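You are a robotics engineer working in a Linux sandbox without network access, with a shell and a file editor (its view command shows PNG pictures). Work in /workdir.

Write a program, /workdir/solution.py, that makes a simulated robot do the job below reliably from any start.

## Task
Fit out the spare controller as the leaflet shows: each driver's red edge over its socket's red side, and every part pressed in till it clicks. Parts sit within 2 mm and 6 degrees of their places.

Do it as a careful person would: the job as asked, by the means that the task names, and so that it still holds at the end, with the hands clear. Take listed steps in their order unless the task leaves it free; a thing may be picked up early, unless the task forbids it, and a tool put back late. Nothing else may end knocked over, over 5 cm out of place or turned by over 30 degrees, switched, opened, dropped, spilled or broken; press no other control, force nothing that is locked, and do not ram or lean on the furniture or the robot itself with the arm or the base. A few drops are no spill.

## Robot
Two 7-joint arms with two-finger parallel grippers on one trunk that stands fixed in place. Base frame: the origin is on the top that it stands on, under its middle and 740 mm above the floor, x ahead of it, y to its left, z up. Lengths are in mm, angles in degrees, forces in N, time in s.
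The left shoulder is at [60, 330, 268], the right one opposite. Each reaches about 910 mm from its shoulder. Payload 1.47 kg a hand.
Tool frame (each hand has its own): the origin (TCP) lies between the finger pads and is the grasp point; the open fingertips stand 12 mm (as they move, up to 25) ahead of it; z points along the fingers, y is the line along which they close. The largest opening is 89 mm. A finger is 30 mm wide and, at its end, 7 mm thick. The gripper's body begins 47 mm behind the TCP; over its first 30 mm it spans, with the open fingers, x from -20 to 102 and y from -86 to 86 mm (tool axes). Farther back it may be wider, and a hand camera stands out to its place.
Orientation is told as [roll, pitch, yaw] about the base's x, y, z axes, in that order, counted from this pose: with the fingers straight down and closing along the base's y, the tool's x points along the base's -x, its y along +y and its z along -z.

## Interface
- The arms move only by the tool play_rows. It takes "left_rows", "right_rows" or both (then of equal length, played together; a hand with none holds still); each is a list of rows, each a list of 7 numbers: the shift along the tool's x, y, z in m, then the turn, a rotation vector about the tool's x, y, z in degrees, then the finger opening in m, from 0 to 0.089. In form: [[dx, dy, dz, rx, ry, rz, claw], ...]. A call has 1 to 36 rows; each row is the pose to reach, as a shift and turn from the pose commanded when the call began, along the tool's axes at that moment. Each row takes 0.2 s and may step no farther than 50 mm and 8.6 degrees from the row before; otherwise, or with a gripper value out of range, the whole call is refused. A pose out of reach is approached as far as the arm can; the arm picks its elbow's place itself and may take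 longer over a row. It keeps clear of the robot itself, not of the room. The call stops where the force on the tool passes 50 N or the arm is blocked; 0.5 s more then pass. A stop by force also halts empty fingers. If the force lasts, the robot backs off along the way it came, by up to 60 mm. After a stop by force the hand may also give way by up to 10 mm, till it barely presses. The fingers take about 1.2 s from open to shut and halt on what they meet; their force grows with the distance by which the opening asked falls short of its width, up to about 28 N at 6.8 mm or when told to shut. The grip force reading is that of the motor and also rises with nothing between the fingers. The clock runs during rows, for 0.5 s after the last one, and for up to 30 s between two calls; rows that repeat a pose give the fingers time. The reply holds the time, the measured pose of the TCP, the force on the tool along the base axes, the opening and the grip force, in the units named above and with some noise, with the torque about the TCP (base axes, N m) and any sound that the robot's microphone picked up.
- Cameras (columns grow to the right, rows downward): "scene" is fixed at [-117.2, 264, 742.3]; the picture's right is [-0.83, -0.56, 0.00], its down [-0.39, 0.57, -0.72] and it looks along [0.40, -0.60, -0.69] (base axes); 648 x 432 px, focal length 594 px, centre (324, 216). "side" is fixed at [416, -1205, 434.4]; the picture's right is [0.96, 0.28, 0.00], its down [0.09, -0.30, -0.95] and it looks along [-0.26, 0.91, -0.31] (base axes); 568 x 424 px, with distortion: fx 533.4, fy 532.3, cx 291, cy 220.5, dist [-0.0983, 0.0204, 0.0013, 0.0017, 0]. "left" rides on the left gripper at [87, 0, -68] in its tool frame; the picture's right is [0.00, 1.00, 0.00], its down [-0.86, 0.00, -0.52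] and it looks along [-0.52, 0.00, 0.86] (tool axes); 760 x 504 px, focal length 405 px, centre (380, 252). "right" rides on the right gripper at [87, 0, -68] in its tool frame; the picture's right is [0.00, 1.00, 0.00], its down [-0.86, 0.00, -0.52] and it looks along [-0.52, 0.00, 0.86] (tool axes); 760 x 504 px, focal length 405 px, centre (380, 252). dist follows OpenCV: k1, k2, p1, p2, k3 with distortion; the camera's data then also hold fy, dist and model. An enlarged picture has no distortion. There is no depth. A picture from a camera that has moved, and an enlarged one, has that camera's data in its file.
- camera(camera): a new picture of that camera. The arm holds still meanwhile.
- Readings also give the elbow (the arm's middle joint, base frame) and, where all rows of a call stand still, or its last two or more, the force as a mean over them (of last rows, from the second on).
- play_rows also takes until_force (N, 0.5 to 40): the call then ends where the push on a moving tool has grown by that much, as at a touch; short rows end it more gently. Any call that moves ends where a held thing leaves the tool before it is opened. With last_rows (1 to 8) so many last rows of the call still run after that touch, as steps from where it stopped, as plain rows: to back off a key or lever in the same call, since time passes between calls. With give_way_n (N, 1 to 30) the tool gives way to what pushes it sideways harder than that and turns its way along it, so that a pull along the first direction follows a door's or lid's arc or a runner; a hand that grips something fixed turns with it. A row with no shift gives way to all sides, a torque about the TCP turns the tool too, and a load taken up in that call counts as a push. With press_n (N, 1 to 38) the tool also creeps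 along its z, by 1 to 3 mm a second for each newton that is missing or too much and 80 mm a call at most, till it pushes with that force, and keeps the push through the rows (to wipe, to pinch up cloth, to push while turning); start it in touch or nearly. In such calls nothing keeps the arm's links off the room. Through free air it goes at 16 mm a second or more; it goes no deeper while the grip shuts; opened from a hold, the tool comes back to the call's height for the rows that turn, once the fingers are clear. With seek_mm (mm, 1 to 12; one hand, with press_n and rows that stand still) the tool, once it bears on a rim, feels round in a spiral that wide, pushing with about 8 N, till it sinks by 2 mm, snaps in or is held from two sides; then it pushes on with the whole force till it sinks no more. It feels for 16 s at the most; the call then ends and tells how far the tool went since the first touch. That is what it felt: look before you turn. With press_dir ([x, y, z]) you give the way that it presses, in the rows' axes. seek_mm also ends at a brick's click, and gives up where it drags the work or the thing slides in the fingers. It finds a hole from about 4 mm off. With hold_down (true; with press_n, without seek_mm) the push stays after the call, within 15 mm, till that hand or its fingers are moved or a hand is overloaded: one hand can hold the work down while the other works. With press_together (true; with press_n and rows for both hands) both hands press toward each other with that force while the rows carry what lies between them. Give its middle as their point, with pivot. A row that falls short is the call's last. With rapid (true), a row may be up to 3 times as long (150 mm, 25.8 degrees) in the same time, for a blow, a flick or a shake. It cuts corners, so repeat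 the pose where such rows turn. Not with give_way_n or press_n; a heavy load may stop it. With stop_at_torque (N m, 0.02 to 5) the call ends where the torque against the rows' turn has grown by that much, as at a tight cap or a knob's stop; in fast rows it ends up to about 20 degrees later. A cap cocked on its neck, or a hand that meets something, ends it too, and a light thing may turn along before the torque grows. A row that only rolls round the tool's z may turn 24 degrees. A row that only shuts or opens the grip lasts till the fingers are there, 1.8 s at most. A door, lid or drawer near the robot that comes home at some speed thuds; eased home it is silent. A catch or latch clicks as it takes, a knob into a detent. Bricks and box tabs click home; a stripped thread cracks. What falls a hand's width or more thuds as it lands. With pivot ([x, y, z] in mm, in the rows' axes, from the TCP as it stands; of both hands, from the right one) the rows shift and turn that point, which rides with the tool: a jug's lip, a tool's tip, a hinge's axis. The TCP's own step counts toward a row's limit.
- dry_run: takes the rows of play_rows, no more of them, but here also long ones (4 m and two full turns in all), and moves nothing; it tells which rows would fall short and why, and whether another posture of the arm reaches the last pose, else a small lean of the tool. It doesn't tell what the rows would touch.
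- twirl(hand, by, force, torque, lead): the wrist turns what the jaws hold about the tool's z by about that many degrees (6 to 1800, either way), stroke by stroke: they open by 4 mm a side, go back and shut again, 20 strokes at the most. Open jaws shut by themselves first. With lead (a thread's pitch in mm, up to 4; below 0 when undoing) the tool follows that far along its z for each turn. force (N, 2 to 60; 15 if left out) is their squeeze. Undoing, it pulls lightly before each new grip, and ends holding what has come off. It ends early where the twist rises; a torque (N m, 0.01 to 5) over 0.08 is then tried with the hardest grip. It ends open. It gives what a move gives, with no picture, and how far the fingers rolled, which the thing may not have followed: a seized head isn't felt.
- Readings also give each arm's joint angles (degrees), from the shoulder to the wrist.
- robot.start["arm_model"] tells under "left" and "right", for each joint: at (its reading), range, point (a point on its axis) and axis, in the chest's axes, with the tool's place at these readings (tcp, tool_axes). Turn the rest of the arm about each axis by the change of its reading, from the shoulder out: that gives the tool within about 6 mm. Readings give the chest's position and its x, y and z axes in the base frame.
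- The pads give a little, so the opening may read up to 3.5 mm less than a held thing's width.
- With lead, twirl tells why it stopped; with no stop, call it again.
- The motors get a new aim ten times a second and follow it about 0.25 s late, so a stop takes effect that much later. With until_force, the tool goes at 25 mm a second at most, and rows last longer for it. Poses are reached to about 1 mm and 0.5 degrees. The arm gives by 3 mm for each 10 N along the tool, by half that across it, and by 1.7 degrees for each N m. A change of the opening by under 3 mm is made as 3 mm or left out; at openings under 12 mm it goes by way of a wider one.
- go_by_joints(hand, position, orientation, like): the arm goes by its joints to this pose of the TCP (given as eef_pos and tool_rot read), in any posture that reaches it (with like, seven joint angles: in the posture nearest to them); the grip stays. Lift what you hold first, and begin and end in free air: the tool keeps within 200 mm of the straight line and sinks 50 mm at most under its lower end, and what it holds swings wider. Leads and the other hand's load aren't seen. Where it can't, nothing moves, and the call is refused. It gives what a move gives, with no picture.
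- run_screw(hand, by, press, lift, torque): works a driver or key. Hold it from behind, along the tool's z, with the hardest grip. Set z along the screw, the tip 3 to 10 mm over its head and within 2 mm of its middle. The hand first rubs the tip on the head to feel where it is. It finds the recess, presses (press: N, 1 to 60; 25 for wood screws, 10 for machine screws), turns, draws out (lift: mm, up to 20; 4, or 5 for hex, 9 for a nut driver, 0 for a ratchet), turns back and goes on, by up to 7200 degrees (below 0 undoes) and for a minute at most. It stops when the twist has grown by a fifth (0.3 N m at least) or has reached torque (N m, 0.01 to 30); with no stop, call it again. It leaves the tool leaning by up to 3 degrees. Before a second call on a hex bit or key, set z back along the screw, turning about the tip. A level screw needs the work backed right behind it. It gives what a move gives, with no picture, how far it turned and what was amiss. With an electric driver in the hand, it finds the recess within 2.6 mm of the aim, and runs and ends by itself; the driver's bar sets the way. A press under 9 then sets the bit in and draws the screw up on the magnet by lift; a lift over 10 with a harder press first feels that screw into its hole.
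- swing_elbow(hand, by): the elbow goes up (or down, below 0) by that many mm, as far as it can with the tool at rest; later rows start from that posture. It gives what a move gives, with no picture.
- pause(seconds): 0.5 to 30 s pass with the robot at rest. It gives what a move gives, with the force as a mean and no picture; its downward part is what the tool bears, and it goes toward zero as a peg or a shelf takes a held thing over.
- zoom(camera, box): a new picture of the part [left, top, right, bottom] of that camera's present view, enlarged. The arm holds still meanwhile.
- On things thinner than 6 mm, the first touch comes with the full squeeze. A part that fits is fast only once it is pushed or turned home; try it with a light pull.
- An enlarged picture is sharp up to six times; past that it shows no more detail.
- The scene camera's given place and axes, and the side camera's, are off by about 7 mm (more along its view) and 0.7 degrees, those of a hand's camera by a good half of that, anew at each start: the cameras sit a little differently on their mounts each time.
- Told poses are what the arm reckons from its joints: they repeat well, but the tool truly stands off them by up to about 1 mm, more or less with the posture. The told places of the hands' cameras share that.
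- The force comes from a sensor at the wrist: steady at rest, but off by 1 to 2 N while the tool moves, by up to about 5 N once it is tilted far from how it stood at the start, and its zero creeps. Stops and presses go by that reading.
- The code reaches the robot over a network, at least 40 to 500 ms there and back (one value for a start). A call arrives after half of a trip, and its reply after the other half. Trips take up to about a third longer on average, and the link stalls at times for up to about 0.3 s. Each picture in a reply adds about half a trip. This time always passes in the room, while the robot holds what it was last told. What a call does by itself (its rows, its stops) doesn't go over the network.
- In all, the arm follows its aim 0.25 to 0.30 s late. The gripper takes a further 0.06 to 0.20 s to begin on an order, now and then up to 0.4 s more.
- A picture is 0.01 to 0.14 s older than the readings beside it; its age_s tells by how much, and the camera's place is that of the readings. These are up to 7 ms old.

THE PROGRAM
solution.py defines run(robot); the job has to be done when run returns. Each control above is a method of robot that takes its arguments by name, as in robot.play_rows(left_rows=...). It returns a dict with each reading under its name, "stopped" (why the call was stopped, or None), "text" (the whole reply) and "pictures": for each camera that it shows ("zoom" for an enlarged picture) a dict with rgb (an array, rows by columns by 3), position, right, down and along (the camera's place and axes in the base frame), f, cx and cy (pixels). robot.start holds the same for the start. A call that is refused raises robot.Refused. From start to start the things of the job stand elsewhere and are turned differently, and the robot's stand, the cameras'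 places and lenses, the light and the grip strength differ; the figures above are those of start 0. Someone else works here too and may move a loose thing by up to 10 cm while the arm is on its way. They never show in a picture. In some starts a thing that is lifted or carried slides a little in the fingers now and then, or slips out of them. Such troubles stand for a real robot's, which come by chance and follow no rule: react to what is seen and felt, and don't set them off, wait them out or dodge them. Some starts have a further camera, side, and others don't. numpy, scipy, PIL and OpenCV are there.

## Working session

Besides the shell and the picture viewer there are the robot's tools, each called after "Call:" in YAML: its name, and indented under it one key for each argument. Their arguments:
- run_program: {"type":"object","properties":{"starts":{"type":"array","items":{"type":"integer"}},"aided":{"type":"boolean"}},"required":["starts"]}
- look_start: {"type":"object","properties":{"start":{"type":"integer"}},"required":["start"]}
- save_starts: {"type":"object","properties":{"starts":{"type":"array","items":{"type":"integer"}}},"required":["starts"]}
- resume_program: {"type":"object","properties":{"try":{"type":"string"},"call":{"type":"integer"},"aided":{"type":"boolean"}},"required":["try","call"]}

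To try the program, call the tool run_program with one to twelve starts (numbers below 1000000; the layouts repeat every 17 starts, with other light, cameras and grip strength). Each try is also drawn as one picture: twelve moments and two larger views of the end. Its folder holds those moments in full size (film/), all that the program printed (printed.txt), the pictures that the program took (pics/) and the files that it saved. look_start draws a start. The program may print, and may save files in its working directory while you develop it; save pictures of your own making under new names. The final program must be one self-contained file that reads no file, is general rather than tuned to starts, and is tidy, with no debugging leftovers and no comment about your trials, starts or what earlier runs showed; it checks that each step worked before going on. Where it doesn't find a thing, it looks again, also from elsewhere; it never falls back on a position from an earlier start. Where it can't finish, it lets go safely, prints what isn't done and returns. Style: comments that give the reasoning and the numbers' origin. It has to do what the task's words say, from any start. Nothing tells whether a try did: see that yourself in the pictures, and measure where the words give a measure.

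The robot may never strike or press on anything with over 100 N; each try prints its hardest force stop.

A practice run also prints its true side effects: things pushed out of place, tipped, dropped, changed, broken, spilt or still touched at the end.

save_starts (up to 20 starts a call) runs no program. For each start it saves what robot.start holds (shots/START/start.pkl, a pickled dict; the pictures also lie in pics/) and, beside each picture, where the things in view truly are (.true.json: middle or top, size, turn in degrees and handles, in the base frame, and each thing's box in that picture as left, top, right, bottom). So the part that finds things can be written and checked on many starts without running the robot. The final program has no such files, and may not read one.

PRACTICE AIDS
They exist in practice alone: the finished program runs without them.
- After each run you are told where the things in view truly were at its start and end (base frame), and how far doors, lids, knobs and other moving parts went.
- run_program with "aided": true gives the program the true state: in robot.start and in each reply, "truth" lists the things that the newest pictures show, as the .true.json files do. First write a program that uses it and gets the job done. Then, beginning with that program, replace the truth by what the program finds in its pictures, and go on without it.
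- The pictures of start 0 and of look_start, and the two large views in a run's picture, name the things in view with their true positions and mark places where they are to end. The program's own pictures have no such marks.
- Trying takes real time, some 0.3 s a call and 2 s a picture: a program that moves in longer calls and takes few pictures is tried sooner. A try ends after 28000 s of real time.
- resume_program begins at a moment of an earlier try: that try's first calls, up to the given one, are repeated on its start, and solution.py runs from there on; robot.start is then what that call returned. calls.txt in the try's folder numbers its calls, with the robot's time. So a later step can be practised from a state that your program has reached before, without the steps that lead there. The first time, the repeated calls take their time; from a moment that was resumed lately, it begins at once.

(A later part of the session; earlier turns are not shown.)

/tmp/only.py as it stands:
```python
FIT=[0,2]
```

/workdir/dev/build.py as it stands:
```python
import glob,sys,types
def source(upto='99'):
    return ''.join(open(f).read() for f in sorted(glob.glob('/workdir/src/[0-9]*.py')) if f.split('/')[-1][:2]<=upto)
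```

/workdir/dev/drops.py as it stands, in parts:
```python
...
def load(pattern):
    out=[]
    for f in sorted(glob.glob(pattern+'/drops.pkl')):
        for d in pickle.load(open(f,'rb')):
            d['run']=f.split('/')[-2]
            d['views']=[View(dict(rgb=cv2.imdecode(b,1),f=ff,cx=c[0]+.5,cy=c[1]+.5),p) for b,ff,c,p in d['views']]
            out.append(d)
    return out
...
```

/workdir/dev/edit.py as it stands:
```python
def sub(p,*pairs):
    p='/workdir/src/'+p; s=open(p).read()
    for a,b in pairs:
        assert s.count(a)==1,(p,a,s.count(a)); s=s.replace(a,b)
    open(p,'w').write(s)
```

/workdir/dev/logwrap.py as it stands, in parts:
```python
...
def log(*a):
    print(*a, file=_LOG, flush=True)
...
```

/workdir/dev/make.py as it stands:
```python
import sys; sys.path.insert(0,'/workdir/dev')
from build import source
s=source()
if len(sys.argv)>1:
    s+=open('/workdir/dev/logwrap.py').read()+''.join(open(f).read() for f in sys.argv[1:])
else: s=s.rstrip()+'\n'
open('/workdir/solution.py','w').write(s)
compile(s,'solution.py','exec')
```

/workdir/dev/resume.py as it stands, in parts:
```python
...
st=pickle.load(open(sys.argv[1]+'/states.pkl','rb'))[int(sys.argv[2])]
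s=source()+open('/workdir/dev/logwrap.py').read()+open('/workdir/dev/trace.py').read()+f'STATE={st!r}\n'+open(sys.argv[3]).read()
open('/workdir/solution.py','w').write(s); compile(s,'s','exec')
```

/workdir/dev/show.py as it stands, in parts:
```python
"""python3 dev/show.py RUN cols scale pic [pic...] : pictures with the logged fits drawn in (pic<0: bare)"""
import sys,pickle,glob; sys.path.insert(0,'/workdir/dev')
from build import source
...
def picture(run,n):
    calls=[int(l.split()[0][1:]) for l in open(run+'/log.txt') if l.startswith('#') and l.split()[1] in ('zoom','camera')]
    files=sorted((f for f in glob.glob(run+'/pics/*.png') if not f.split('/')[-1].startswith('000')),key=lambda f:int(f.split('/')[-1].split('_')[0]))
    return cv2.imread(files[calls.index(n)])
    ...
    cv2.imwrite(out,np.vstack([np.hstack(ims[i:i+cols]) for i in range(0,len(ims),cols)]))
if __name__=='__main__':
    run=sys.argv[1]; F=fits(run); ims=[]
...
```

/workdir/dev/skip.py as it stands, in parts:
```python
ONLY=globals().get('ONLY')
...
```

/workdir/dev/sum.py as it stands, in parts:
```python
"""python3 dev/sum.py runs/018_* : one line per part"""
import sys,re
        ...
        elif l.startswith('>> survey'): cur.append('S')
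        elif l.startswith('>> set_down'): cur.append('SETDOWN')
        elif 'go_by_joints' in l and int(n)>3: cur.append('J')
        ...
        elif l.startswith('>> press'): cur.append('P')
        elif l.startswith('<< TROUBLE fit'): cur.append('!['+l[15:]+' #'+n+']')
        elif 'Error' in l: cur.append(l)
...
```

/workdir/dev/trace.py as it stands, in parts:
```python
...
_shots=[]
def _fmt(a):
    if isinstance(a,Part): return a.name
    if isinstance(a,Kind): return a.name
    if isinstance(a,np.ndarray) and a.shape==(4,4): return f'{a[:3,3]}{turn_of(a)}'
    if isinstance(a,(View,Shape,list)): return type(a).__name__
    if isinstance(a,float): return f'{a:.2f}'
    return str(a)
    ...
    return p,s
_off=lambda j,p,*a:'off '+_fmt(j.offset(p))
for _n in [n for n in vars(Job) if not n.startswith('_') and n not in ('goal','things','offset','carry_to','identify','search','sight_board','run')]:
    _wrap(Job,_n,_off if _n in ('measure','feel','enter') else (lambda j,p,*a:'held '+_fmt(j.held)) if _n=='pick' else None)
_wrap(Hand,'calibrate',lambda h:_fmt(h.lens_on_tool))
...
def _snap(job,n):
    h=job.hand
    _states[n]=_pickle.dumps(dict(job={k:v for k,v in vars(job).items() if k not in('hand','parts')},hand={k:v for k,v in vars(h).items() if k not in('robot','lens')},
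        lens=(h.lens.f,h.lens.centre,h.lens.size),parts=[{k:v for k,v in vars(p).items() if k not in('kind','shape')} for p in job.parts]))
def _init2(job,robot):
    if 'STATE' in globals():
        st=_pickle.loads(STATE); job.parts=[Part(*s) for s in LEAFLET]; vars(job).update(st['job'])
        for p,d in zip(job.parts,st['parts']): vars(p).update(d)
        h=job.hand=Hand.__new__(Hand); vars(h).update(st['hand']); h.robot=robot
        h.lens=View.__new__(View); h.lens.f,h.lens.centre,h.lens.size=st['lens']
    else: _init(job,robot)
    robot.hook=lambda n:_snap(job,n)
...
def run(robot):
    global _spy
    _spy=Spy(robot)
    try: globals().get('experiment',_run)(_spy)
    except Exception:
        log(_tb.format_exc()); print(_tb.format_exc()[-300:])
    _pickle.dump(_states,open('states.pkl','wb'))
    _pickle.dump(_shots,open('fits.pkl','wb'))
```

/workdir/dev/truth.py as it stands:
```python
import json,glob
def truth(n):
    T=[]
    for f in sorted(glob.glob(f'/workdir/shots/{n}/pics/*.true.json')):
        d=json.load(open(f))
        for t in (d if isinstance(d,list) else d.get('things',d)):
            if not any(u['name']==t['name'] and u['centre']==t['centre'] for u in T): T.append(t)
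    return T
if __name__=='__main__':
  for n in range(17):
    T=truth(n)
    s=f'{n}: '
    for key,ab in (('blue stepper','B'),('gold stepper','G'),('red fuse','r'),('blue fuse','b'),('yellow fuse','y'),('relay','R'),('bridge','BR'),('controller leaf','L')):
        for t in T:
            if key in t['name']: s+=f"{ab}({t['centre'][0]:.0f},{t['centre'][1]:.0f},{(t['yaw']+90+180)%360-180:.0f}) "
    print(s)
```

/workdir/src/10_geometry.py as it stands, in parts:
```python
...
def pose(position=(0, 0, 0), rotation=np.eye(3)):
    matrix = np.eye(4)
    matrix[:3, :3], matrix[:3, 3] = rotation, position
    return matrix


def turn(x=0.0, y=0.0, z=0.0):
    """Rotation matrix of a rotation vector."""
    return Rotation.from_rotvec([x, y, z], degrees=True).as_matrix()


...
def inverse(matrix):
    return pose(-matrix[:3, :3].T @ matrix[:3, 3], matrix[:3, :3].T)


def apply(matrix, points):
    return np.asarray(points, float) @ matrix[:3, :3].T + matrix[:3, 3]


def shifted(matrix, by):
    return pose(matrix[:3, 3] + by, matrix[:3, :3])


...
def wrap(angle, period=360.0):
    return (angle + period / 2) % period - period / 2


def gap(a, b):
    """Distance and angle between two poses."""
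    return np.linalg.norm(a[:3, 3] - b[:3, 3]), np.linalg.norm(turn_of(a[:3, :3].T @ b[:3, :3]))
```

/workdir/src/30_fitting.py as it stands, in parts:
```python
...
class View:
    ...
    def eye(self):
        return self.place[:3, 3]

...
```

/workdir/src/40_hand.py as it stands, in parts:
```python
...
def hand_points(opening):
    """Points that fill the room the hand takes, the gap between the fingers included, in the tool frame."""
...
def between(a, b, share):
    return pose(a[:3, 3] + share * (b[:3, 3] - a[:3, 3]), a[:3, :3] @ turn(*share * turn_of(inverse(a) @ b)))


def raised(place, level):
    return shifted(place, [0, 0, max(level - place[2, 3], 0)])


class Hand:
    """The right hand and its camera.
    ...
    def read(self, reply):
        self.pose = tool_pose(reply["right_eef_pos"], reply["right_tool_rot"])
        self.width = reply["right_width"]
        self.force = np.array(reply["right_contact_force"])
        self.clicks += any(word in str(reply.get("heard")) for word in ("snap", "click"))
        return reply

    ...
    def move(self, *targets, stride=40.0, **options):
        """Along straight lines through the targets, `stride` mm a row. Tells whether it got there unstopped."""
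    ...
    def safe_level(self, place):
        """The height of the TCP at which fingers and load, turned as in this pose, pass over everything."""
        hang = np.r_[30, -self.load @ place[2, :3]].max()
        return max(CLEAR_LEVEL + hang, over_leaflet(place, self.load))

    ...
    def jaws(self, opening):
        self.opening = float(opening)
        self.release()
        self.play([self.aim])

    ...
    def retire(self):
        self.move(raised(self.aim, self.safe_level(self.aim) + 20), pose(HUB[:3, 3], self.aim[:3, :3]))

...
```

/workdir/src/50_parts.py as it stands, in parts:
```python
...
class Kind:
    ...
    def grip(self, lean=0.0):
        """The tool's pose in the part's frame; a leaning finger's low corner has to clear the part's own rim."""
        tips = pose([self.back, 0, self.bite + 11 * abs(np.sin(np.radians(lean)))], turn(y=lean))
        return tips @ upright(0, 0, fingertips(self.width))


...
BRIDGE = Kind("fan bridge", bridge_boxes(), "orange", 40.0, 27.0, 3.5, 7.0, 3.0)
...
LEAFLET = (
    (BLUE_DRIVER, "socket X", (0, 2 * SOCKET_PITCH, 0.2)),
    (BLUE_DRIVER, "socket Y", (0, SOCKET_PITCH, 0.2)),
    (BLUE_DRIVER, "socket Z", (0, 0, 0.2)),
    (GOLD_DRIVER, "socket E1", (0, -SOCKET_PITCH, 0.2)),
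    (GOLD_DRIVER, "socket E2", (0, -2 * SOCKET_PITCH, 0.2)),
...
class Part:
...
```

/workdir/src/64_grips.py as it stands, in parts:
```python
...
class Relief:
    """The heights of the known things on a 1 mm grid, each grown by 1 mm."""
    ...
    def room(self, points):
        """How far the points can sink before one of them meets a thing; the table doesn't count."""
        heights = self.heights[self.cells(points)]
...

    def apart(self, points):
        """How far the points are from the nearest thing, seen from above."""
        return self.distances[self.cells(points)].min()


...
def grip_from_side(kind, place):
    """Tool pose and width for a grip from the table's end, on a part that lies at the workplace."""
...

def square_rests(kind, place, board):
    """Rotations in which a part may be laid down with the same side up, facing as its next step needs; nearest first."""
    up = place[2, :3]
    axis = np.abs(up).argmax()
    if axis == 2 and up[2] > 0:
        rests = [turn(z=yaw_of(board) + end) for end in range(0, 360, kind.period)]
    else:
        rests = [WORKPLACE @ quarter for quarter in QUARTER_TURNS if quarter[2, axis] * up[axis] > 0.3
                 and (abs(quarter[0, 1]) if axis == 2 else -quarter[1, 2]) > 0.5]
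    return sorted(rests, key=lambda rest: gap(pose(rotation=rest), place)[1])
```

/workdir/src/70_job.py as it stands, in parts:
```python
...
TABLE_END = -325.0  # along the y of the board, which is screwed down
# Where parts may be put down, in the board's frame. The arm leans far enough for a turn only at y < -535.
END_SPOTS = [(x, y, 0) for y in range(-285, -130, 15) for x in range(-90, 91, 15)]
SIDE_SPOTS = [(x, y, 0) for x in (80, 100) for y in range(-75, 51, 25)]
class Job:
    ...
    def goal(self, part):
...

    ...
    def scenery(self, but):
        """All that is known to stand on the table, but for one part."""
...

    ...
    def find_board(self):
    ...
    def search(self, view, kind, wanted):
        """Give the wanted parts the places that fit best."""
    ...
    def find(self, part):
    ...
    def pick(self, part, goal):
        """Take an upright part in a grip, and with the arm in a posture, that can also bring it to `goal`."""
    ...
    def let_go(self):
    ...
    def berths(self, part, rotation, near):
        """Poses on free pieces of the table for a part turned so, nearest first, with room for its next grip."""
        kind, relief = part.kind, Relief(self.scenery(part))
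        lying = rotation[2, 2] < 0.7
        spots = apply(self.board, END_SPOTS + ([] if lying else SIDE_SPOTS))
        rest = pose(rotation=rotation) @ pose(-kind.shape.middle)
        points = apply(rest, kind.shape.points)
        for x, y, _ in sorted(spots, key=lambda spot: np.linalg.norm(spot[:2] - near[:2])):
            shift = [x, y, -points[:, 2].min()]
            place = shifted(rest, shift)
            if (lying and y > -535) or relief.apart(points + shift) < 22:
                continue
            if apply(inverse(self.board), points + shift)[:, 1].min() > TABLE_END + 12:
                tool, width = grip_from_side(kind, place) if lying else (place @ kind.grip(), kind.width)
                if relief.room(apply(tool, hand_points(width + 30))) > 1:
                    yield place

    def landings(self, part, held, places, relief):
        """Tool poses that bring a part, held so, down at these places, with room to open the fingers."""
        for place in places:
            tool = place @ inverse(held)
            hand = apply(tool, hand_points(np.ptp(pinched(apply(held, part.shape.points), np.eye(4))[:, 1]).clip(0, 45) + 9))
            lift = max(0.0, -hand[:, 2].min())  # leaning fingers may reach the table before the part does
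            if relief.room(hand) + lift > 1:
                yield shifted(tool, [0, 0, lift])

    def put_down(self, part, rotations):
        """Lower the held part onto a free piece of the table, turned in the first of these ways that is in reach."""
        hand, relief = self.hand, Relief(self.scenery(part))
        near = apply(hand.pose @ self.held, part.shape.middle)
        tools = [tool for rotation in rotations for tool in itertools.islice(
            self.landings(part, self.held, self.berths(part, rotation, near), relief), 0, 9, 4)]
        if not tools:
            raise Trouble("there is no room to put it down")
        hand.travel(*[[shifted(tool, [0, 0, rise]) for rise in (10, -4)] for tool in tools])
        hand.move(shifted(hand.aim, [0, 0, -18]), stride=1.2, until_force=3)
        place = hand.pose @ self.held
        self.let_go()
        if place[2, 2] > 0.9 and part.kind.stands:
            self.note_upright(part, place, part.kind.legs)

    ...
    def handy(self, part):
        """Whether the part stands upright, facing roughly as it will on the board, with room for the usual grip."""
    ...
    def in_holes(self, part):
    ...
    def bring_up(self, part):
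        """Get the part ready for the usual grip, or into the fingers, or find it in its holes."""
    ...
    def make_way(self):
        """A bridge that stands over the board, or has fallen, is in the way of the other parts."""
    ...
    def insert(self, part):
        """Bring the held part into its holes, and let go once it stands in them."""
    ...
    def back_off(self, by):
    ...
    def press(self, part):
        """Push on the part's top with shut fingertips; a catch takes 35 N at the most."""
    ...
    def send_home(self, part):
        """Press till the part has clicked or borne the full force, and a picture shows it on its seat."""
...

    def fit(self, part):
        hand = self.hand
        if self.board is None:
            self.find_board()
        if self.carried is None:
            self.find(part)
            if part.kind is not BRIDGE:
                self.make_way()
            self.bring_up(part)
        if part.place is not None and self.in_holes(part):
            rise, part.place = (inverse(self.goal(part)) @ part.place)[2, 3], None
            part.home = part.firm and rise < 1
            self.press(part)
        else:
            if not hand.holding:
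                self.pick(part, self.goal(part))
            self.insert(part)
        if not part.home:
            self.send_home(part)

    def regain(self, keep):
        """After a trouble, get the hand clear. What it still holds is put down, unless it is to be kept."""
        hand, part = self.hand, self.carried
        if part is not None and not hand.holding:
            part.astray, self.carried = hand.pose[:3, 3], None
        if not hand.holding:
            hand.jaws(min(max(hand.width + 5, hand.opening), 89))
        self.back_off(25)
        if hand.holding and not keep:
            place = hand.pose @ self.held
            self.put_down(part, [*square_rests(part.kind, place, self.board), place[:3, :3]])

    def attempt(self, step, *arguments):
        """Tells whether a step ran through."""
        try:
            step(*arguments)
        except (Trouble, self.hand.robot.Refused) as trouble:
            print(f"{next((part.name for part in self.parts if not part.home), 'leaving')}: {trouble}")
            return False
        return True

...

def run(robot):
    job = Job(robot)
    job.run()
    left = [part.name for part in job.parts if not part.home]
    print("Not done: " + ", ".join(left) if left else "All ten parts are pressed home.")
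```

```bash
cd /workdir && python3 - <<'E'
exec(open('dev/edit.py').read())
s=open('src/70_job.py').read()
def cut(a,b): 
    i=s.index(a); j=s.index(b,i); return s[i:j]
sub('70_job.py',
(cut('    def landings(','        if not tools:'),'''    def put_down(self, part, rotations):
        """Lower the held part onto a free piece of the table, turned in the first of these ways that is in reach."""
        hand, relief = self.hand, Relief(self.scenery(part))
        near, opened = apply(hand.pose @ self.held, part.shape.middle), hand_points(hand.width + 9)
        tools = []
        for rotation in rotations:
            options = [place @ inverse(self.held) for place in self.berths(part, rotation, near)]
            # Leaning fingers may reach the table before the part does.
            options = [shifted(tool, [0, 0, max(0, -apply(tool, opened)[:, 2].min())]) for tool in options]
            tools += [tool for tool in options if relief.room(apply(tool, opened)) > 1][:9:4]
'''),
(cut('    def fit(self, part):','def run(robot):'),'''    def fit(self, part):
        hand = self.hand
        if self.board is None:
            self.find_board()
        self.find(part)
        if part.kind is not BRIDGE:
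            self.make_way()
        self.bring_up(part)
        if not hand.holding and self.in_holes(part):
            rise, part.place = (inverse(self.goal(part)) @ part.place)[2, 3], None
            part.home = part.firm and rise < 1
            self.press(part)
        else:
            if not hand.holding:
                self.pick(part, self.goal(part))
            try:
                self.insert(part)
            except Trouble:
                if not hand.holding:
                    raise
                self.back_off(25)  # a second go in the same grip costs less than a new grip
                self.insert(part)
        if not part.home:
            self.send_home(part)

    def regain(self):
        """After a trouble, get the hand clear and empty."""
        hand, part = self.hand, self.carried
        if hand.holding:
            self.back_off(25)
            place = hand.pose @ self.held
            return self.put_down(part, [*square_rests(part.kind, place, self.board), place[:3, :3]])
        if part is not None:
            part.astray, self.carried = hand.pose[:3, 3], None
        hand.jaws(min(max(hand.width + 5, hand.opening), 89))
        self.back_off(25)

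    def abandon(self):
        """Lower what can't be put down properly onto whatever is under it."""
        if not self.hand.holding:
            return self.regain()
        self.hand.move(shifted(self.hand.aim, [0, 0, -self.hand.aim[2, 3]]), stride=3, until_force=3)
        self.let_go()

    def attempt(self, what, step, *arguments):
        """Tells whether a step ran through."""
        try:
            step(*arguments)
        except (Trouble, self.hand.robot.Refused) as trouble:
            print(f"{what}: {trouble}")
            return False
        return True

    def run(self):
        for part in self.parts:
            for _ in range(10):
                if self.attempt(part.name, self.fit, part):
                    break
                for way_out in (self.regain, self.abandon, self.abandon):
                    if self.attempt(part.name, way_out):
                        break
            if not part.home:
                break  # the leaflet's order allows no later step
        self.attempt("drawing back", self.hand.retire)


'''),
('for y in range(-285, -130, 15) for x in range(-90, 91, 15)','for y in range(-285, -130, 15) for x in range(-75, 76, 15)'))
s=open('dev/trace.py').read()
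s=s.replace("('goal','things','offset','carry_to','identify','search','sight_board','run')","('goal','things','offset','carry_to','identify','search','sight_board','run','scenery','on_table','note_upright','berths','attempt','in_holes','back_off','look_out','find','bring_up','make_way')")
s=s.replace("""(lambda j,p,*a:'held '+_fmt(j.held)) if _n=='pick' else None)""","""(lambda j,p,*a:'held '+_fmt(j.held)) if _n=='take' else (lambda j,p,*a:_fmt(p.place)) if _n=='examine' else None)""")
s=s.replace("_off=lambda","""_find_lying=find_lying
def find_lying(views,white,kind,spot,known):
    t=_time.process_time(); p,s=_find_lying(views,white,kind,spot,known)
    log(f'   lying pic{_spy.npic} -> {_fmt(p)} tilt={np.degrees(np.arccos(np.clip(p[2,2],-1,1))) if p is not None else -1:.0f} s={s:.2f} cpu={_time.process_time()-t:.1f}')
    if p is not None:
        for v in views: _shots.append((v.n,v.f,v.centre,v.place,v.size,kind.shape.low,kind.shape.high,kind.shape.paints,kind.shape.radii,p,s))
    _lying.append(([(v.n,v.f,v.centre,v.place) for v in views],white,kind.name,spot,[(k.low,k.high,k.paints,k.radii,q) for k,q in known]))
    return p,s
_lying=[]
_zoom0=Hand.zoom
def _zoom1(h,*a):
    v=_zoom0(h,*a); v.n=_spy.npic; return v
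Hand.zoom=_zoom1
_off=lambda""")
s=s.replace("_pickle.dump(_shots,open('fits.pkl','wb'))","_pickle.dump(_shots,open('fits.pkl','wb')); _pickle.dump(_lying,open('lying.pkl','wb'))")
s=s.replace("vars(job).items() if k not in('hand','parts')},","vars(job).items() if k not in('hand','parts','carried')},carried=job.parts.index(job.carried) if getattr(job,'carried',None) else None,")
s=s.replace("        h=job.hand=Hand.__new__","        job.carried=None if st['carried'] is None else job.parts[st['carried']]\n        h=job.hand=Hand.__new__")
open('dev/trace.py','w').write(s)
s=open('dev/sum.py').read()
s=s.replace("elif l.startswith('>> set_down'): cur.append('SETDOWN')","""elif l.startswith('>> put_down'): cur.append('down')
        elif l.startswith(('>> fetch','>> turn_up','>> hunt','>> abandon')): cur.append(l.split()[1].upper()+'#'+n)
        elif l.startswith('   lying'): cur.append('L('+re.search(r'tilt=(\\S+)',l)[1]+'°,'+re.search(r's=(\\S+)',l)[1]+')')
        elif l.startswith('SABOTAGE'): cur.append('DROP')""").replace("l.startswith('<< TROUBLE fit')","l.startswith(('<< TROUBLE fit','<< TROUBLE insert','<< TROUBLE regain'))").replace("l[15:]","l[11:]")
open('dev/sum.py','w').write(s)
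E
cat > dev/layouts.py <<'E'
"""offline Job with the true layout n"""
import sys; sys.path.insert(0,'/workdir/dev')
from show import *
from truth import truth
def job_of(n):
    j=Job.__new__(Job); j.parts=[Part(*s) for s in LEAFLET]; j.board=pose([277,-305 if n in (0,7,14,16) else -405,20])
    T=truth(n)
    for p in j.parts:
        key=p.kind.name.replace('driver','stepper').replace('fan ','')
        t=next(t for t in T if key in t['name']); T.remove(t)
        p.place=pose([*t['centre'][:2],p.kind.level],turn(z=wrap(t['yaw']+90)))
        if p.kind.loose is not p.kind.shape: p.stand=p.place
    return j
if __name__=='__main__':
    import time
    for n in range(17):
        j=job_of(n); t=time.time()
        bad=[p.kind.name for p in j.parts if not j.handy(p)]
        out=[]
        for i,rot in ((0,turn(x=90)),(5,turn(y=90)),(8,turn(y=90)),(8,turn(x=180)),(0,np.eye(3)),(9,np.eye(3)),(9,turn(y=90)),(9,turn(x=180))):
            p=j.parts[i]; rest=square_rests(p.kind,pose(rotation=rot),j.board)[0]
            out.append(len(list(j.berths(p,rest,np.array([277,-400,0])))))
        for p in j.parts[:9]: p.home=True
        for rot in (turn(y=90),turn(x=180)):
            p=j.parts[9]; out.append(len(list(j.berths(p,square_rests(p.kind,pose(rotation=rot),j.board)[0],np.array([277,-400,0])))))
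        print(n,bad,out,round(time.time()-t,1))
E
python3 dev/layouts.py
```

```text
0 [] [41, 42, 40, 42, 53, 9, 42, 25, 42, 25] 0.9
1 [] [51, 53, 46, 52, 56, 6, 36, 10, 36, 10] 0.9
2 [] [44, 45, 41, 47, 46, 10, 35, 18, 35, 18] 0.7
3 [] [59, 60, 58, 67, 76, 9, 12, 2, 14, 4] 0.9
4 [] [53, 55, 46, 55, 55, 8, 44, 28, 44, 28] 0.7
5 [] [52, 53, 52, 54, 61, 13, 25, 13, 25, 13] 0.8
6 [] [50, 50, 44, 51, 55, 9, 11, 0, 11, 0] 0.7
7 [] [16, 18, 14, 19, 27, 12, 7, 0, 7, 0] 0.7
8 [] [85, 85, 82, 86, 90, 13, 35, 23, 35, 23] 1.3
9 [] [24, 27, 24, 24, 36, 4, 15, 0, 15, 0] 0.5
10 [] [29, 31, 26, 32, 40, 12, 1, 0, 1, 0] 0.5
11 [] [40, 41, 36, 40, 43, 2, 30, 6, 30, 6] 0.6
12 [] [19, 19, 17, 24, 38, 11, 1, 0, 1, 0] 0.6
13 [] [35, 37, 34, 37, 40, 6, 28, 12, 28, 12] 0.7
14 [] [16, 17, 13, 18, 32, 12, 8, 0, 8, 0] 0.5
15 [] [32, 32, 30, 34, 43, 13, 6, 0, 10, 0] 0.7
16 [] [38, 40, 35, 39, 45, 6, 25, 5, 25, 5] 0.9
```

```bash
cd /workdir && cat dev/skip.py dev/reach.py; cat > dev/sab.py <<'E'
# deliberate drops on the way to the board: DROP = {part index: count}; ONLY = parts to fit
_ins=Job.insert
def _insert(j,part):
    i=j.parts.index(part); h=j.hand
    if DROP.get(i,0)>0:
        DROP[i]-=1
        rng=np.random.default_rng(int(abs(h.robot.start['pictures']['scene']['position'][0])*100)+i)
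        target=j.goal(part)@pose([0,0,part.kind.legs+12])@inverse(j.held); level=h.safe_level(h.aim)
        a,b=raised(h.aim,level),raised(target,level)
        h.move(a,stride=20)
        n=int(max(gap(a,b)[0]/20,gap(a,b)[1]/7))+1; k=rng.integers(max(1,n//4),n+1)
        rows=h.rows([between(a,b,min(s/n,1)) for s in range(1,k+3)])
        for r in rows[max(k-2,0):]: r[6]=(h.holding+5)/1000
        log('SABOTAGE',part.name)
        h.read(h.robot.play_rows(right_rows=rows)); h.aim=h.pose
        h.move(h.aim)
    return _ins(j,part)
Job.insert=_insert
_fit=Job.fit
def _fit2(j,part):
    if j.parts.index(part) in ONLY: return _fit(j,part)
    raise StopIteration
def experiment(robot):
    j=Job(robot)
    for i in ONLY:
        part=j.parts[i]
        for _ in range(4):
            if j.attempt(part.name,j.fit,part): break
            for way_out in (j.regain,j.abandon,j.abandon):
                if j.attempt(part.name,way_out): break
    j.hand.retire(); print([p.name[:11] for p in j.parts if p.home])
E
echo "ONLY=[0,5,8]; DROP={0:1,5:1,8:1}" > /tmp/only.py; python3 dev/make.py dev/trace.py /tmp/only.py dev/sab.py
```

```text
ONLY=globals().get('ONLY')
def experiment(robot):
    j=Job(robot); h=j.hand
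    h.take_posture(FLIPPED_LEFT); h.travel([LOOKOUTS[0]]); h.calibrate()
    j.survey()
    for part in list(j.parts):
        if ONLY and j.parts.index(part) not in ONLY: continue
        for _ in range(3):
            try: j.fit(part); break
            except Trouble as e:
                print(part.name,e)
                if h.holding: return
                h.jaws(part.kind.width+14)
                if 'slipped' in str(e):
                    h.travel([raised(h.aim,130)]); h.look()
                    if part.kind.depth<1: break
                if 'not found' in str(e): break
    h.retire()
def experiment(robot):
    j=Job(robot); h=j.hand
    h.retire(); h.jaws(30)
    def P(z,lean,back=0): return pose([x,y,z],turn(z=head))@pose([-back,0,0],turn(y=-lean))@upright(0,0,0)
    for x,y in ((130,-540),(130,-660),(200,-560),(200,-670),(280,-560),(280,-670),(350,-540),(350,-660)):
        res=[]
        for head in (70,90,115,140):
            ok=h.swing(P(200,0,40),[-50,-20,0,110,0,90,0]); r='' if ok else 'X'
            for L in (62,75):
                t=robot.dry_run(right_rows=h.rows([P(120,L,40),P(18,L),P(120,L,40),P(150,0,40),P(40,-25)]))['text']
                r+='Y' if 'every' in t else 'n'
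                if 'every' not in t: log('   ',x,y,round(head),L,t[:150])
            res.append(r)
        log('REACH',x,y,res)
    for x,y,head in ((130,-540,90),(350,-660,90),(280,-670,140)):
        h.swing(P(200,0,40),[-50,-20,0,110,0,90,0]); h.move(P(120,70,40),P(100,70)); log('JOINTS'); robot.camera(camera='scene'); h.move(P(120,70,40),P(150,0,40),P(150,-20,40))
        for hy in (-243,-281,-319,-343,-381,-419):
            t=robot.dry_run(right_rows=h.rows([pose([221,hy,z],turn(y=20))@upright(0,0,0) for z in (110,45)]))['text']; log('HOLDER',hy,t[:130])
```

Call:
run_program:
  starts: [4]

```text
start 4: the program ran to its end; ended at 91 s after 69 calls; force stops 0; side effects: driver y is still touched; picture: runs/027_start4/film.png
truly, at the start (base frame, mm): blue stepper driver middle [193.0, -248.0, 16.0], turned -95.0 degrees; blue stepper driver middle [249.0, -203.0, 16.0], turned -95.0 degrees; blue stepper driver middle [297.0, -257.0, 16.0], turned -95.0 degrees; gold stepper driver middle [245.0, -252.0, 16.0], turned -95.0 degrees; gold stepper driver middle [198.0, -198.0, 16.0], turned -95.0 degrees; red fuse middle [336.0, -573.0, 15.0], turned -92.0 degrees; blue fuse middle [244.0, -569.0, 15.0], turned -92.0 degrees; yellow fuse middle [290.0, -571.0, 15.0], turned -92.0 degrees; bed relay middle [382.0, -575.0, 22.0], turned -92.0 degrees; fan bridge middle [375.0, -411.0, 22.0], turned -99.0 degrees; carriage leaflet middle [549.0, 88.0, 133.0], turned -90.0 degrees; thumb nut middle [266.0, 60.0, 41.0], turned -90.0 degrees; thumb nut middle [266.0, 116.0, 41.0], turned -90.0 degrees; carriage wheel middle [266.0, 60.0, 19.0], turned -90.0 degrees; front plate middle [236.0, 88.0, 38.0], turned -90.0 degrees; carriage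 wheel middle [230.0, -112.0, 17.0], turned -90.0 degrees
truly, at the end (base frame, mm): blue stepper driver middle [193.0, -248.0, 16.0], turned -95.0 degrees; blue stepper driver middle [269.0, -267.0, 24.0], turned 86.0 degrees; blue stepper driver middle [297.0, -257.0, 16.0], turned -95.0 degrees; gold stepper driver middle [245.0, -252.0, 16.0], turned -95.0 degrees; gold stepper driver middle [198.0, -198.0, 16.0], turned -95.0 degrees; red fuse middle [336.0, -573.0, 15.0], turned -92.0 degrees; blue fuse middle [244.0, -569.0, 15.0], turned -92.0 degrees; yellow fuse middle [290.0, -571.0, 15.0], turned -92.0 degrees; bed relay middle [382.0, -575.0, 22.0], turned -92.0 degrees; fan bridge middle [375.0, -411.0, 22.0], turned -99.0 degrees; antistatic mat middle [247.0, -227.0, 2.0], turned -95.0 degrees; carriage wheel middle [230.0, -112.0, 17.0], turned -90.0 degrees; wheel stand middle [230.0, -112.0, 9.0], turned -90.0 degrees; carriage leaflet middle [549.0, 88.0, 133.0], turned -90.0 degrees; fuse stand middle [313.0, -572.0, 7.0], turned -92.0 degrees; controller leaflet middle [547.0, -456.0, 133.0], turned -90.0 degrees
blue driver in socket X: it slipped out of the fingers
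    umr_maximum(a, axis, None, out, keepdims),
    ~~~~~~~~~~~^^^^^^^^^^^^^^^^^^^^^^^^^^^^^^
ValueError: zero-size array to reduction operation maximum which has no identity
```

```bash
cd /workdir && python3 dev/sum.py runs/027_*; grep -v '^#' runs/027_start4/log.txt | tail -32 | cut -c1-170 | grep -v '^    '
```

```text
== 027_start4 ValueError: zero-size array to reduction operation maximum which has no identity
|blue X# S DROP ![fit it slipped out of the fingers #36] L(-1°,0.00) HUNT#48 L(102°,0.89) FETCH#62 down ValueError: zero-size array to reduction operation maximum which has no identity
  File "solution.py", line 1519, in fit
  File "solution.py", line 1386, in bring_up
  File "solution.py", line 1627, in g
  File "solution.py", line 1348, in fetch
  File "solution.py", line 1627, in g
  File "solution.py", line 1288, in put_down
  File "solution.py", line 1278, in berths
  File "solution.py", line 1036, in grip_from_side
ValueError: zero-size array to reduction operation maximum which has no identity
```

```bash
cd /workdir && python3 - <<'E'
exec(open('dev/edit.py').read())
s=open('src/70_job.py').read()
def cut(a,b): 
    i=s.index(a); j=s.index(b,i); return s[i:j]
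sub('70_job.py',
(cut('        lying = rotation[2, 2] < 0.7','    def put_down('),'''        square = square_rests(kind, pose(rotation=rotation), self.board)[0]
        place, later = (resting(kind.shape, way) for way in (rotation, square))
        lying = square[2, 2] < 0
        lying = square[2, 2] < 0.7
        tool, width = grip_from_side(kind, later) if lying else (later @ kind.grip(), kind.width)
        points, hand = apply(place, kind.shape.points), apply(tool, hand_points(width + 26))
        spots = apply(self.board, END_SPOTS + ([] if lying else SIDE_SPOTS)) * [1, 1, 0]
        for spot in sorted(spots, key=lambda spot: np.linalg.norm(spot[:2] - near[:2])):
            if ((spot[1] < -535 or not lying) and apply(inverse(self.board), points + spot)[:, 1].min() > TABLE_END + 12
                    and relief.apart(points + spot) > (12 if kind is BRIDGE else 22) and relief.room(hand + spot) > 1):
                yield shifted(place, spot)

'''.replace('        lying = square[2, 2] < 0\n','')))
sub('64_grips.py',('''def square_rests(''','''def resting(shape, rotation):
    """The pose of a shape, turned so, that touches the table with its middle over the origin."""
    place = pose(rotation=rotation) @ pose(-shape.middle)
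    return shifted(place, [0, 0, -apply(place, shape.box_corners)[..., 2].min()])


def square_rests('''))
E
python3 dev/layouts.py | cut -c1-60 | paste - - ; python3 dev/make.py dev/trace.py /tmp/only.py dev/sab.py
```

```text
0 [] [41, 42, 40, 42, 53, 10, 44, 30, 44, 30] 0.4	1 [] [50, 53, 46, 52, 56, 8, 43, 18, 43, 18] 0.5
2 [] [44, 45, 41, 47, 46, 10, 44, 25, 44, 25] 0.5	3 [] [60, 60, 59, 67, 76, 21, 28, 9, 39, 17] 0.5
4 [] [51, 54, 46, 55, 55, 8, 53, 37, 53, 37] 0.5	5 [] [53, 53, 52, 53, 60, 18, 33, 22, 33, 22] 0.5
6 [] [50, 50, 44, 51, 55, 18, 23, 11, 25, 12] 0.5	7 [] [16, 18, 14, 19, 27, 12, 13, 2, 13, 2] 0.4
8 [] [85, 85, 83, 86, 90, 22, 42, 31, 42, 31] 0.5	9 [] [24, 27, 24, 24, 36, 6, 20, 0, 20, 0] 0.4
10 [] [29, 31, 26, 32, 40, 12, 4, 1, 4, 1] 0.4	11 [] [39, 41, 36, 40, 43, 4, 38, 14, 38, 14] 0.5
12 [] [19, 19, 17, 23, 38, 12, 5, 0, 9, 0] 0.4	13 [] [35, 37, 34, 37, 40, 9, 36, 20, 36, 20] 0.4
14 [] [16, 17, 13, 18, 32, 12, 17, 2, 17, 2] 0.4	15 [] [32, 33, 29, 35, 44, 20, 14, 5, 27, 9] 0.5
16 [] [38, 39, 35, 39, 45, 6, 32, 13, 32, 13] 0.4	
```

Call:
run_program:
  starts: [4]

```text
start 4: the program ran to its end; ended at 508 s after 380 calls; force stops 0; side effects: none; picture: runs/028_start4/film.png
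truly, at the start (base frame, mm): blue stepper driver middle [193.0, -248.0, 16.0], turned -95.0 degrees; blue stepper driver middle [249.0, -203.0, 16.0], turned -95.0 degrees; blue stepper driver middle [297.0, -257.0, 16.0], turned -95.0 degrees; gold stepper driver middle [245.0, -252.0, 16.0], turned -95.0 degrees; gold stepper driver middle [198.0, -198.0, 16.0], turned -95.0 degrees; red fuse middle [336.0, -573.0, 15.0], turned -92.0 degrees; blue fuse middle [244.0, -569.0, 15.0], turned -92.0 degrees; yellow fuse middle [290.0, -571.0, 15.0], turned -92.0 degrees; bed relay middle [382.0, -575.0, 22.0], turned -92.0 degrees; fan bridge middle [375.0, -411.0, 22.0], turned -99.0 degrees; carriage leaflet middle [549.0, 88.0, 133.0], turned -90.0 degrees; thumb nut middle [266.0, 60.0, 41.0], turned -90.0 degrees; thumb nut middle [266.0, 116.0, 41.0], turned -90.0 degrees; carriage wheel middle [266.0, 60.0, 19.0], turned -90.0 degrees; front plate middle [236.0, 88.0, 38.0], turned -90.0 degrees; carriage wheel middle [230.0, -112.0, 17.0], turned -90.0 degrees
truly, at the end (base frame, mm): blue stepper driver middle [193.0, -248.0, 16.0], turned -95.0 degrees; blue stepper driver middle [249.0, -203.0, 16.0], turned -95.0 degrees; blue stepper driver middle [277.0, -347.0, 26.0], turned -90.0 degrees; gold stepper driver middle [245.0, -252.0, 16.0], turned -95.0 degrees; gold stepper driver middle [198.0, -198.0, 16.0], turned -95.0 degrees; red fuse middle [221.0, -343.0, 24.0], turned -90.0 degrees; blue fuse middle [244.0, -569.0, 15.0], turned -92.0 degrees; yellow fuse middle [290.0, -571.0, 15.0], turned -92.0 degrees; bed relay middle [237.0, -437.0, 22.0], turned 169.0 degrees; fan bridge middle [375.0, -411.0, 22.0], turned -99.0 degrees; carriage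 leaflet middle [549.0, 88.0, 133.0], turned -90.0 degrees; thumb nut middle [266.0, 60.0, 41.0], turned -90.0 degrees; antistatic mat middle [247.0, -227.0, 2.0], turned -95.0 degrees; thumb nut middle [266.0, 116.0, 41.0], turned -90.0 degrees; carriage wheel middle [266.0, 60.0, 19.0], turned -90.0 degrees; front plate middle [236.0, 88.0, 38.0], turned -90.0 degrees
blue driver in socket X: it slipped out of the fingers
red fuse in the 10 A holder: it slipped out of the fingers
relay in its socket: it slipped out of the fingers
relay in its socket: the arm was stopped on its way
relay in its socket: it is out of reach
relay in its socket: it is out of reach
['blue driver', 'red fuse in']
```

```bash
cd /workdir && python3 dev/sum.py runs/028_*; grep -n "stopped on its way" -B14 runs/028_start4/log.txt | head -24 | sed -E 's/ T=\[[^]]*\]//; s/ g=[0-9.]*//; s/ t=[0-9.]*//' | cut -c1-330; grep "dry" runs/028_start4/log.txt | tail -3 | cut -c1-400
```

```text
== 028_start4 ['blue driver', 'red fuse in']
|blue X# S DROP ![fit it slipped out of the fingers #36] L(-1°,0.00) HUNT#48 L(58°,0.79) FETCH#62 down L(102°,0.87) TURN_UP#88 J J down *19 e0.05 s0.05 |red 10 A#134 DROP ![fit it slipped out of the fingers #146] L(-1°,0.00) HUNT#158 L(88°,0.77) FETCH#172 J J down L(85°,0.81) TURN_UP#199 J J J J *14 e0.14 s0.00 |relay#235 DROP ![fit it slipped out of the fingers #246] L(-1°,0.00) HUNT#258 L(17°,0.16) ![fit the arm was stopped on its way #279] L(-1°,0.00) HUNT#291 L(18°,0.23) J J J J J ![fit it is out of reach #333] L(-1°,0.00) HUNT#345 J J J J J ![fit it is out of reach #377]
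454-#269 zoom right
455-#270 dry {'right_rows': '3x..[  0.09 170.19   0.     0.     0.     0.    80.  ]'} -> 'every row is in reach'
456-#271 play_rows {'right_rows': '7x..[  0.09 170.19   0.     0.     0.     0.    80.  ]'} p=[258.2, -528.2, 109.6] r=[0.0, 0.0, 152.7] F=[-0.6, 0.1, 0.0] w=79.7 q=[25, -72, -69, 158, -64, 81, 32] stop=None ["right joints allow a turn about the tool's z of: [240.0, -210.0]"]
457-#272 zoom right
458-   lying pic272 -> [ 335.7  -441.2    27.19][ 13.43 -22.58 171.9 ] tilt=17 s=0.16 cpu=2.3
459-<< examine None None
460->> examine relay in its socket [ 473.27 -614.26   12.  ]
461-#273 play_rows {'right_rows': '1x..[ 0.  0.  0.  0.  0.  0. 80.]'} p=[258.3, -528.2, 109.6] r=[0.0, 0.0, 152.8] F=[-0.6, 0.0, 0.0] w=79.7 q=[25, -72, -69, 158, -64, 81, 32] stop=None ["right joints allow a turn about the tool's z of: [240.0, -210.0]"]
462-#274 dry {'right_rows': '3x..[166.43 -30.82  -0.1    0.     0.     7.12  80.  ]'} -> 'every row is in reach'
463-#275 play_rows {'right_rows': '7x..[166.43 -30.82  -0.1    0.     0.     7.12  80.  ]'} p=[420.9, -576.9, 110.2] r=[0.1, -0.2, 145.8] F=[-0.8, -0.1, 0.0] w=79.7 q=[65, -60, -87, 128, -64, 75, 44] stop=None ["right joints allow a turn about the tool's z of: [160.0, -220.0]"]
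464-#276 zoom right
465-#277 dry {'right_rows': '3x..[ 39.83 -84.73   0.05   0.     0.     0.    80.  ]'} -> 'every row is in reach'
466-#278 play_rows {'right_rows': '7x..[  39.83  -84.73 -107.04    0.      0.      0.     80.  ]'} p=[501.2, -528.8, 217.1] r=[0.1, -0.2, 145.8] F=[-1.0, -0.2, 0.0] w=79.7 q=[81, -52, -82, 111, -51, 84, 46] stop=None ["right joints allow a turn about the tool's z of: [160.0, -230.0]"]
467-#279 play_rows {'right_rows': '22x..[ 0.09  0.25 87.26  0.    0.    0.   80.  ]', 'until_force': 4} p=[501.0, -529.2, 174.1] r=[0.0, 0.2, 145.7] F=[-0.8, -0.2, 0.0] w=79.7 q=[81, -53, -86, 115, -55, 78, 48] stop=stopped in row 13 (right hand): the force on the tool changed by as much as was asked; the commanded pose now lies
468:<< TROUBLE examine the arm was stopped on its way
469:<< TROUBLE hunt the arm was stopped on its way
470:<< TROUBLE fit the arm was stopped on its way
#375 dry {'right_rows': '3x..[-283.25 -341.24  218.71    0.08   -0.19  -45.     80.  ]'} -> "right hand would fall short: row 2, 3 (row 2: the arm would meet the robot's body; short by 110.0 mm and 10.0 degrees; no clear posture reaches the last pose from here)"
#376 dry {'right_rows': '3x..[-265.57 -358.92  218.77    0.08   -0.19  -45.     80.  ]'} -> "right hand would fall short: row 2, 3 (row 2: the arm would meet the robot's body; short by 96.0 mm and 9.0 degrees; no clear posture reaches the last pose from here; it does with the tool turned by [-30.0, 0.0, 0.0] degrees about the base axes)"
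#377 dry {'right_rows': '3x..[-247.89 -376.59  218.84    0.08   -0.19  -45.     80.  ]'} -> "right hand would fall short: row 2, 3 (row 2: the arm would meet the robot's body; short by 48.0 mm and 4.0 degrees; no clear posture reaches the last pose from here; it does with the tool turned by [-15.0, 0.0, 0.0] degrees about the base axes)"
```

View /workdir/runs/028_start4/film.png

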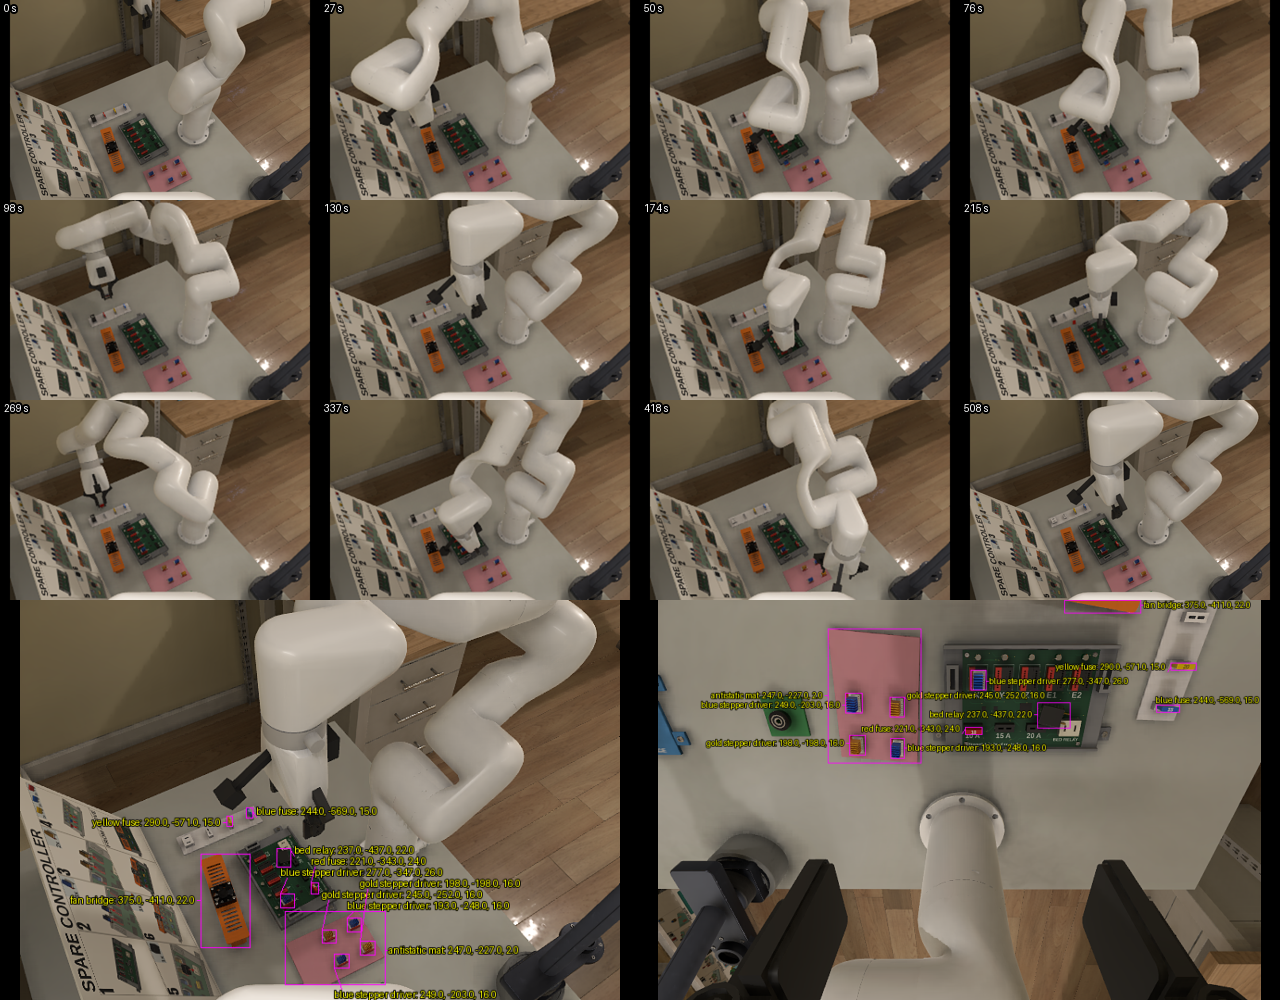

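```bash
cd /workdir; grep -E "^(>> (hunt|examine)|#[0-9]+ (camera|zoom))" runs/028_start4/log.txt | awk '/relay/{f=1} f' | cut -c1-70 | head -20 | paste - - - ; cat > /tmp/m.py <<'E'
import sys; sys.path.insert(0,'/workdir/dev')
from show import *
run='runs/028_start4'
calls=[int(l.split()[0][1:]) for l in open(run+'/log.txt') if l.startswith('#') and l.split()[1]=='camera']
n=[c for c in calls if c>258][0]; im=picture(run,n)
L=pickle.load(open(run+'/lying.pkl','rb')); white=L[0][1]; print(white,n)
hsv=cv2.cvtColor((cv2.GaussianBlur(im[...,::-1].astype(np.float32),(0,0),0.8)/white).astype(np.float32),cv2.COLOR_RGB2HSV)
m=((hsv[...,1]<=0.3)&(hsv[...,2]<0.42)).astype(np.uint8)*255
cv2.imwrite('/tmp/s.png',np.hstack([im,cv2.cvtColor(m,cv2.COLOR_GRAY2BGR)]))
E
python3 /tmp/m.py
```

```text
>> examine relay in its socket [ 213.8 -457.3   99.7]	#252 zoom right	#255 zoom right
#258 zoom right	>> hunt relay in its socket	#262 camera right
>> examine relay in its socket [ 318.95 -464.23   12.  ]	#266 zoom right	#269 zoom right
#272 zoom right	>> examine relay in its socket [ 473.27 -614.26   12.  ]	#276 zoom right
>> examine relay in its socket [ 213.8 -457.3   99.7]	#285 zoom right	#288 zoom right
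#291 zoom right	>> hunt relay in its socket	#295 camera right
>> examine relay in its socket [ 227.32 -110.78   12.  ]	#299 zoom right	
[146.73 132.56 116.46] 262
```

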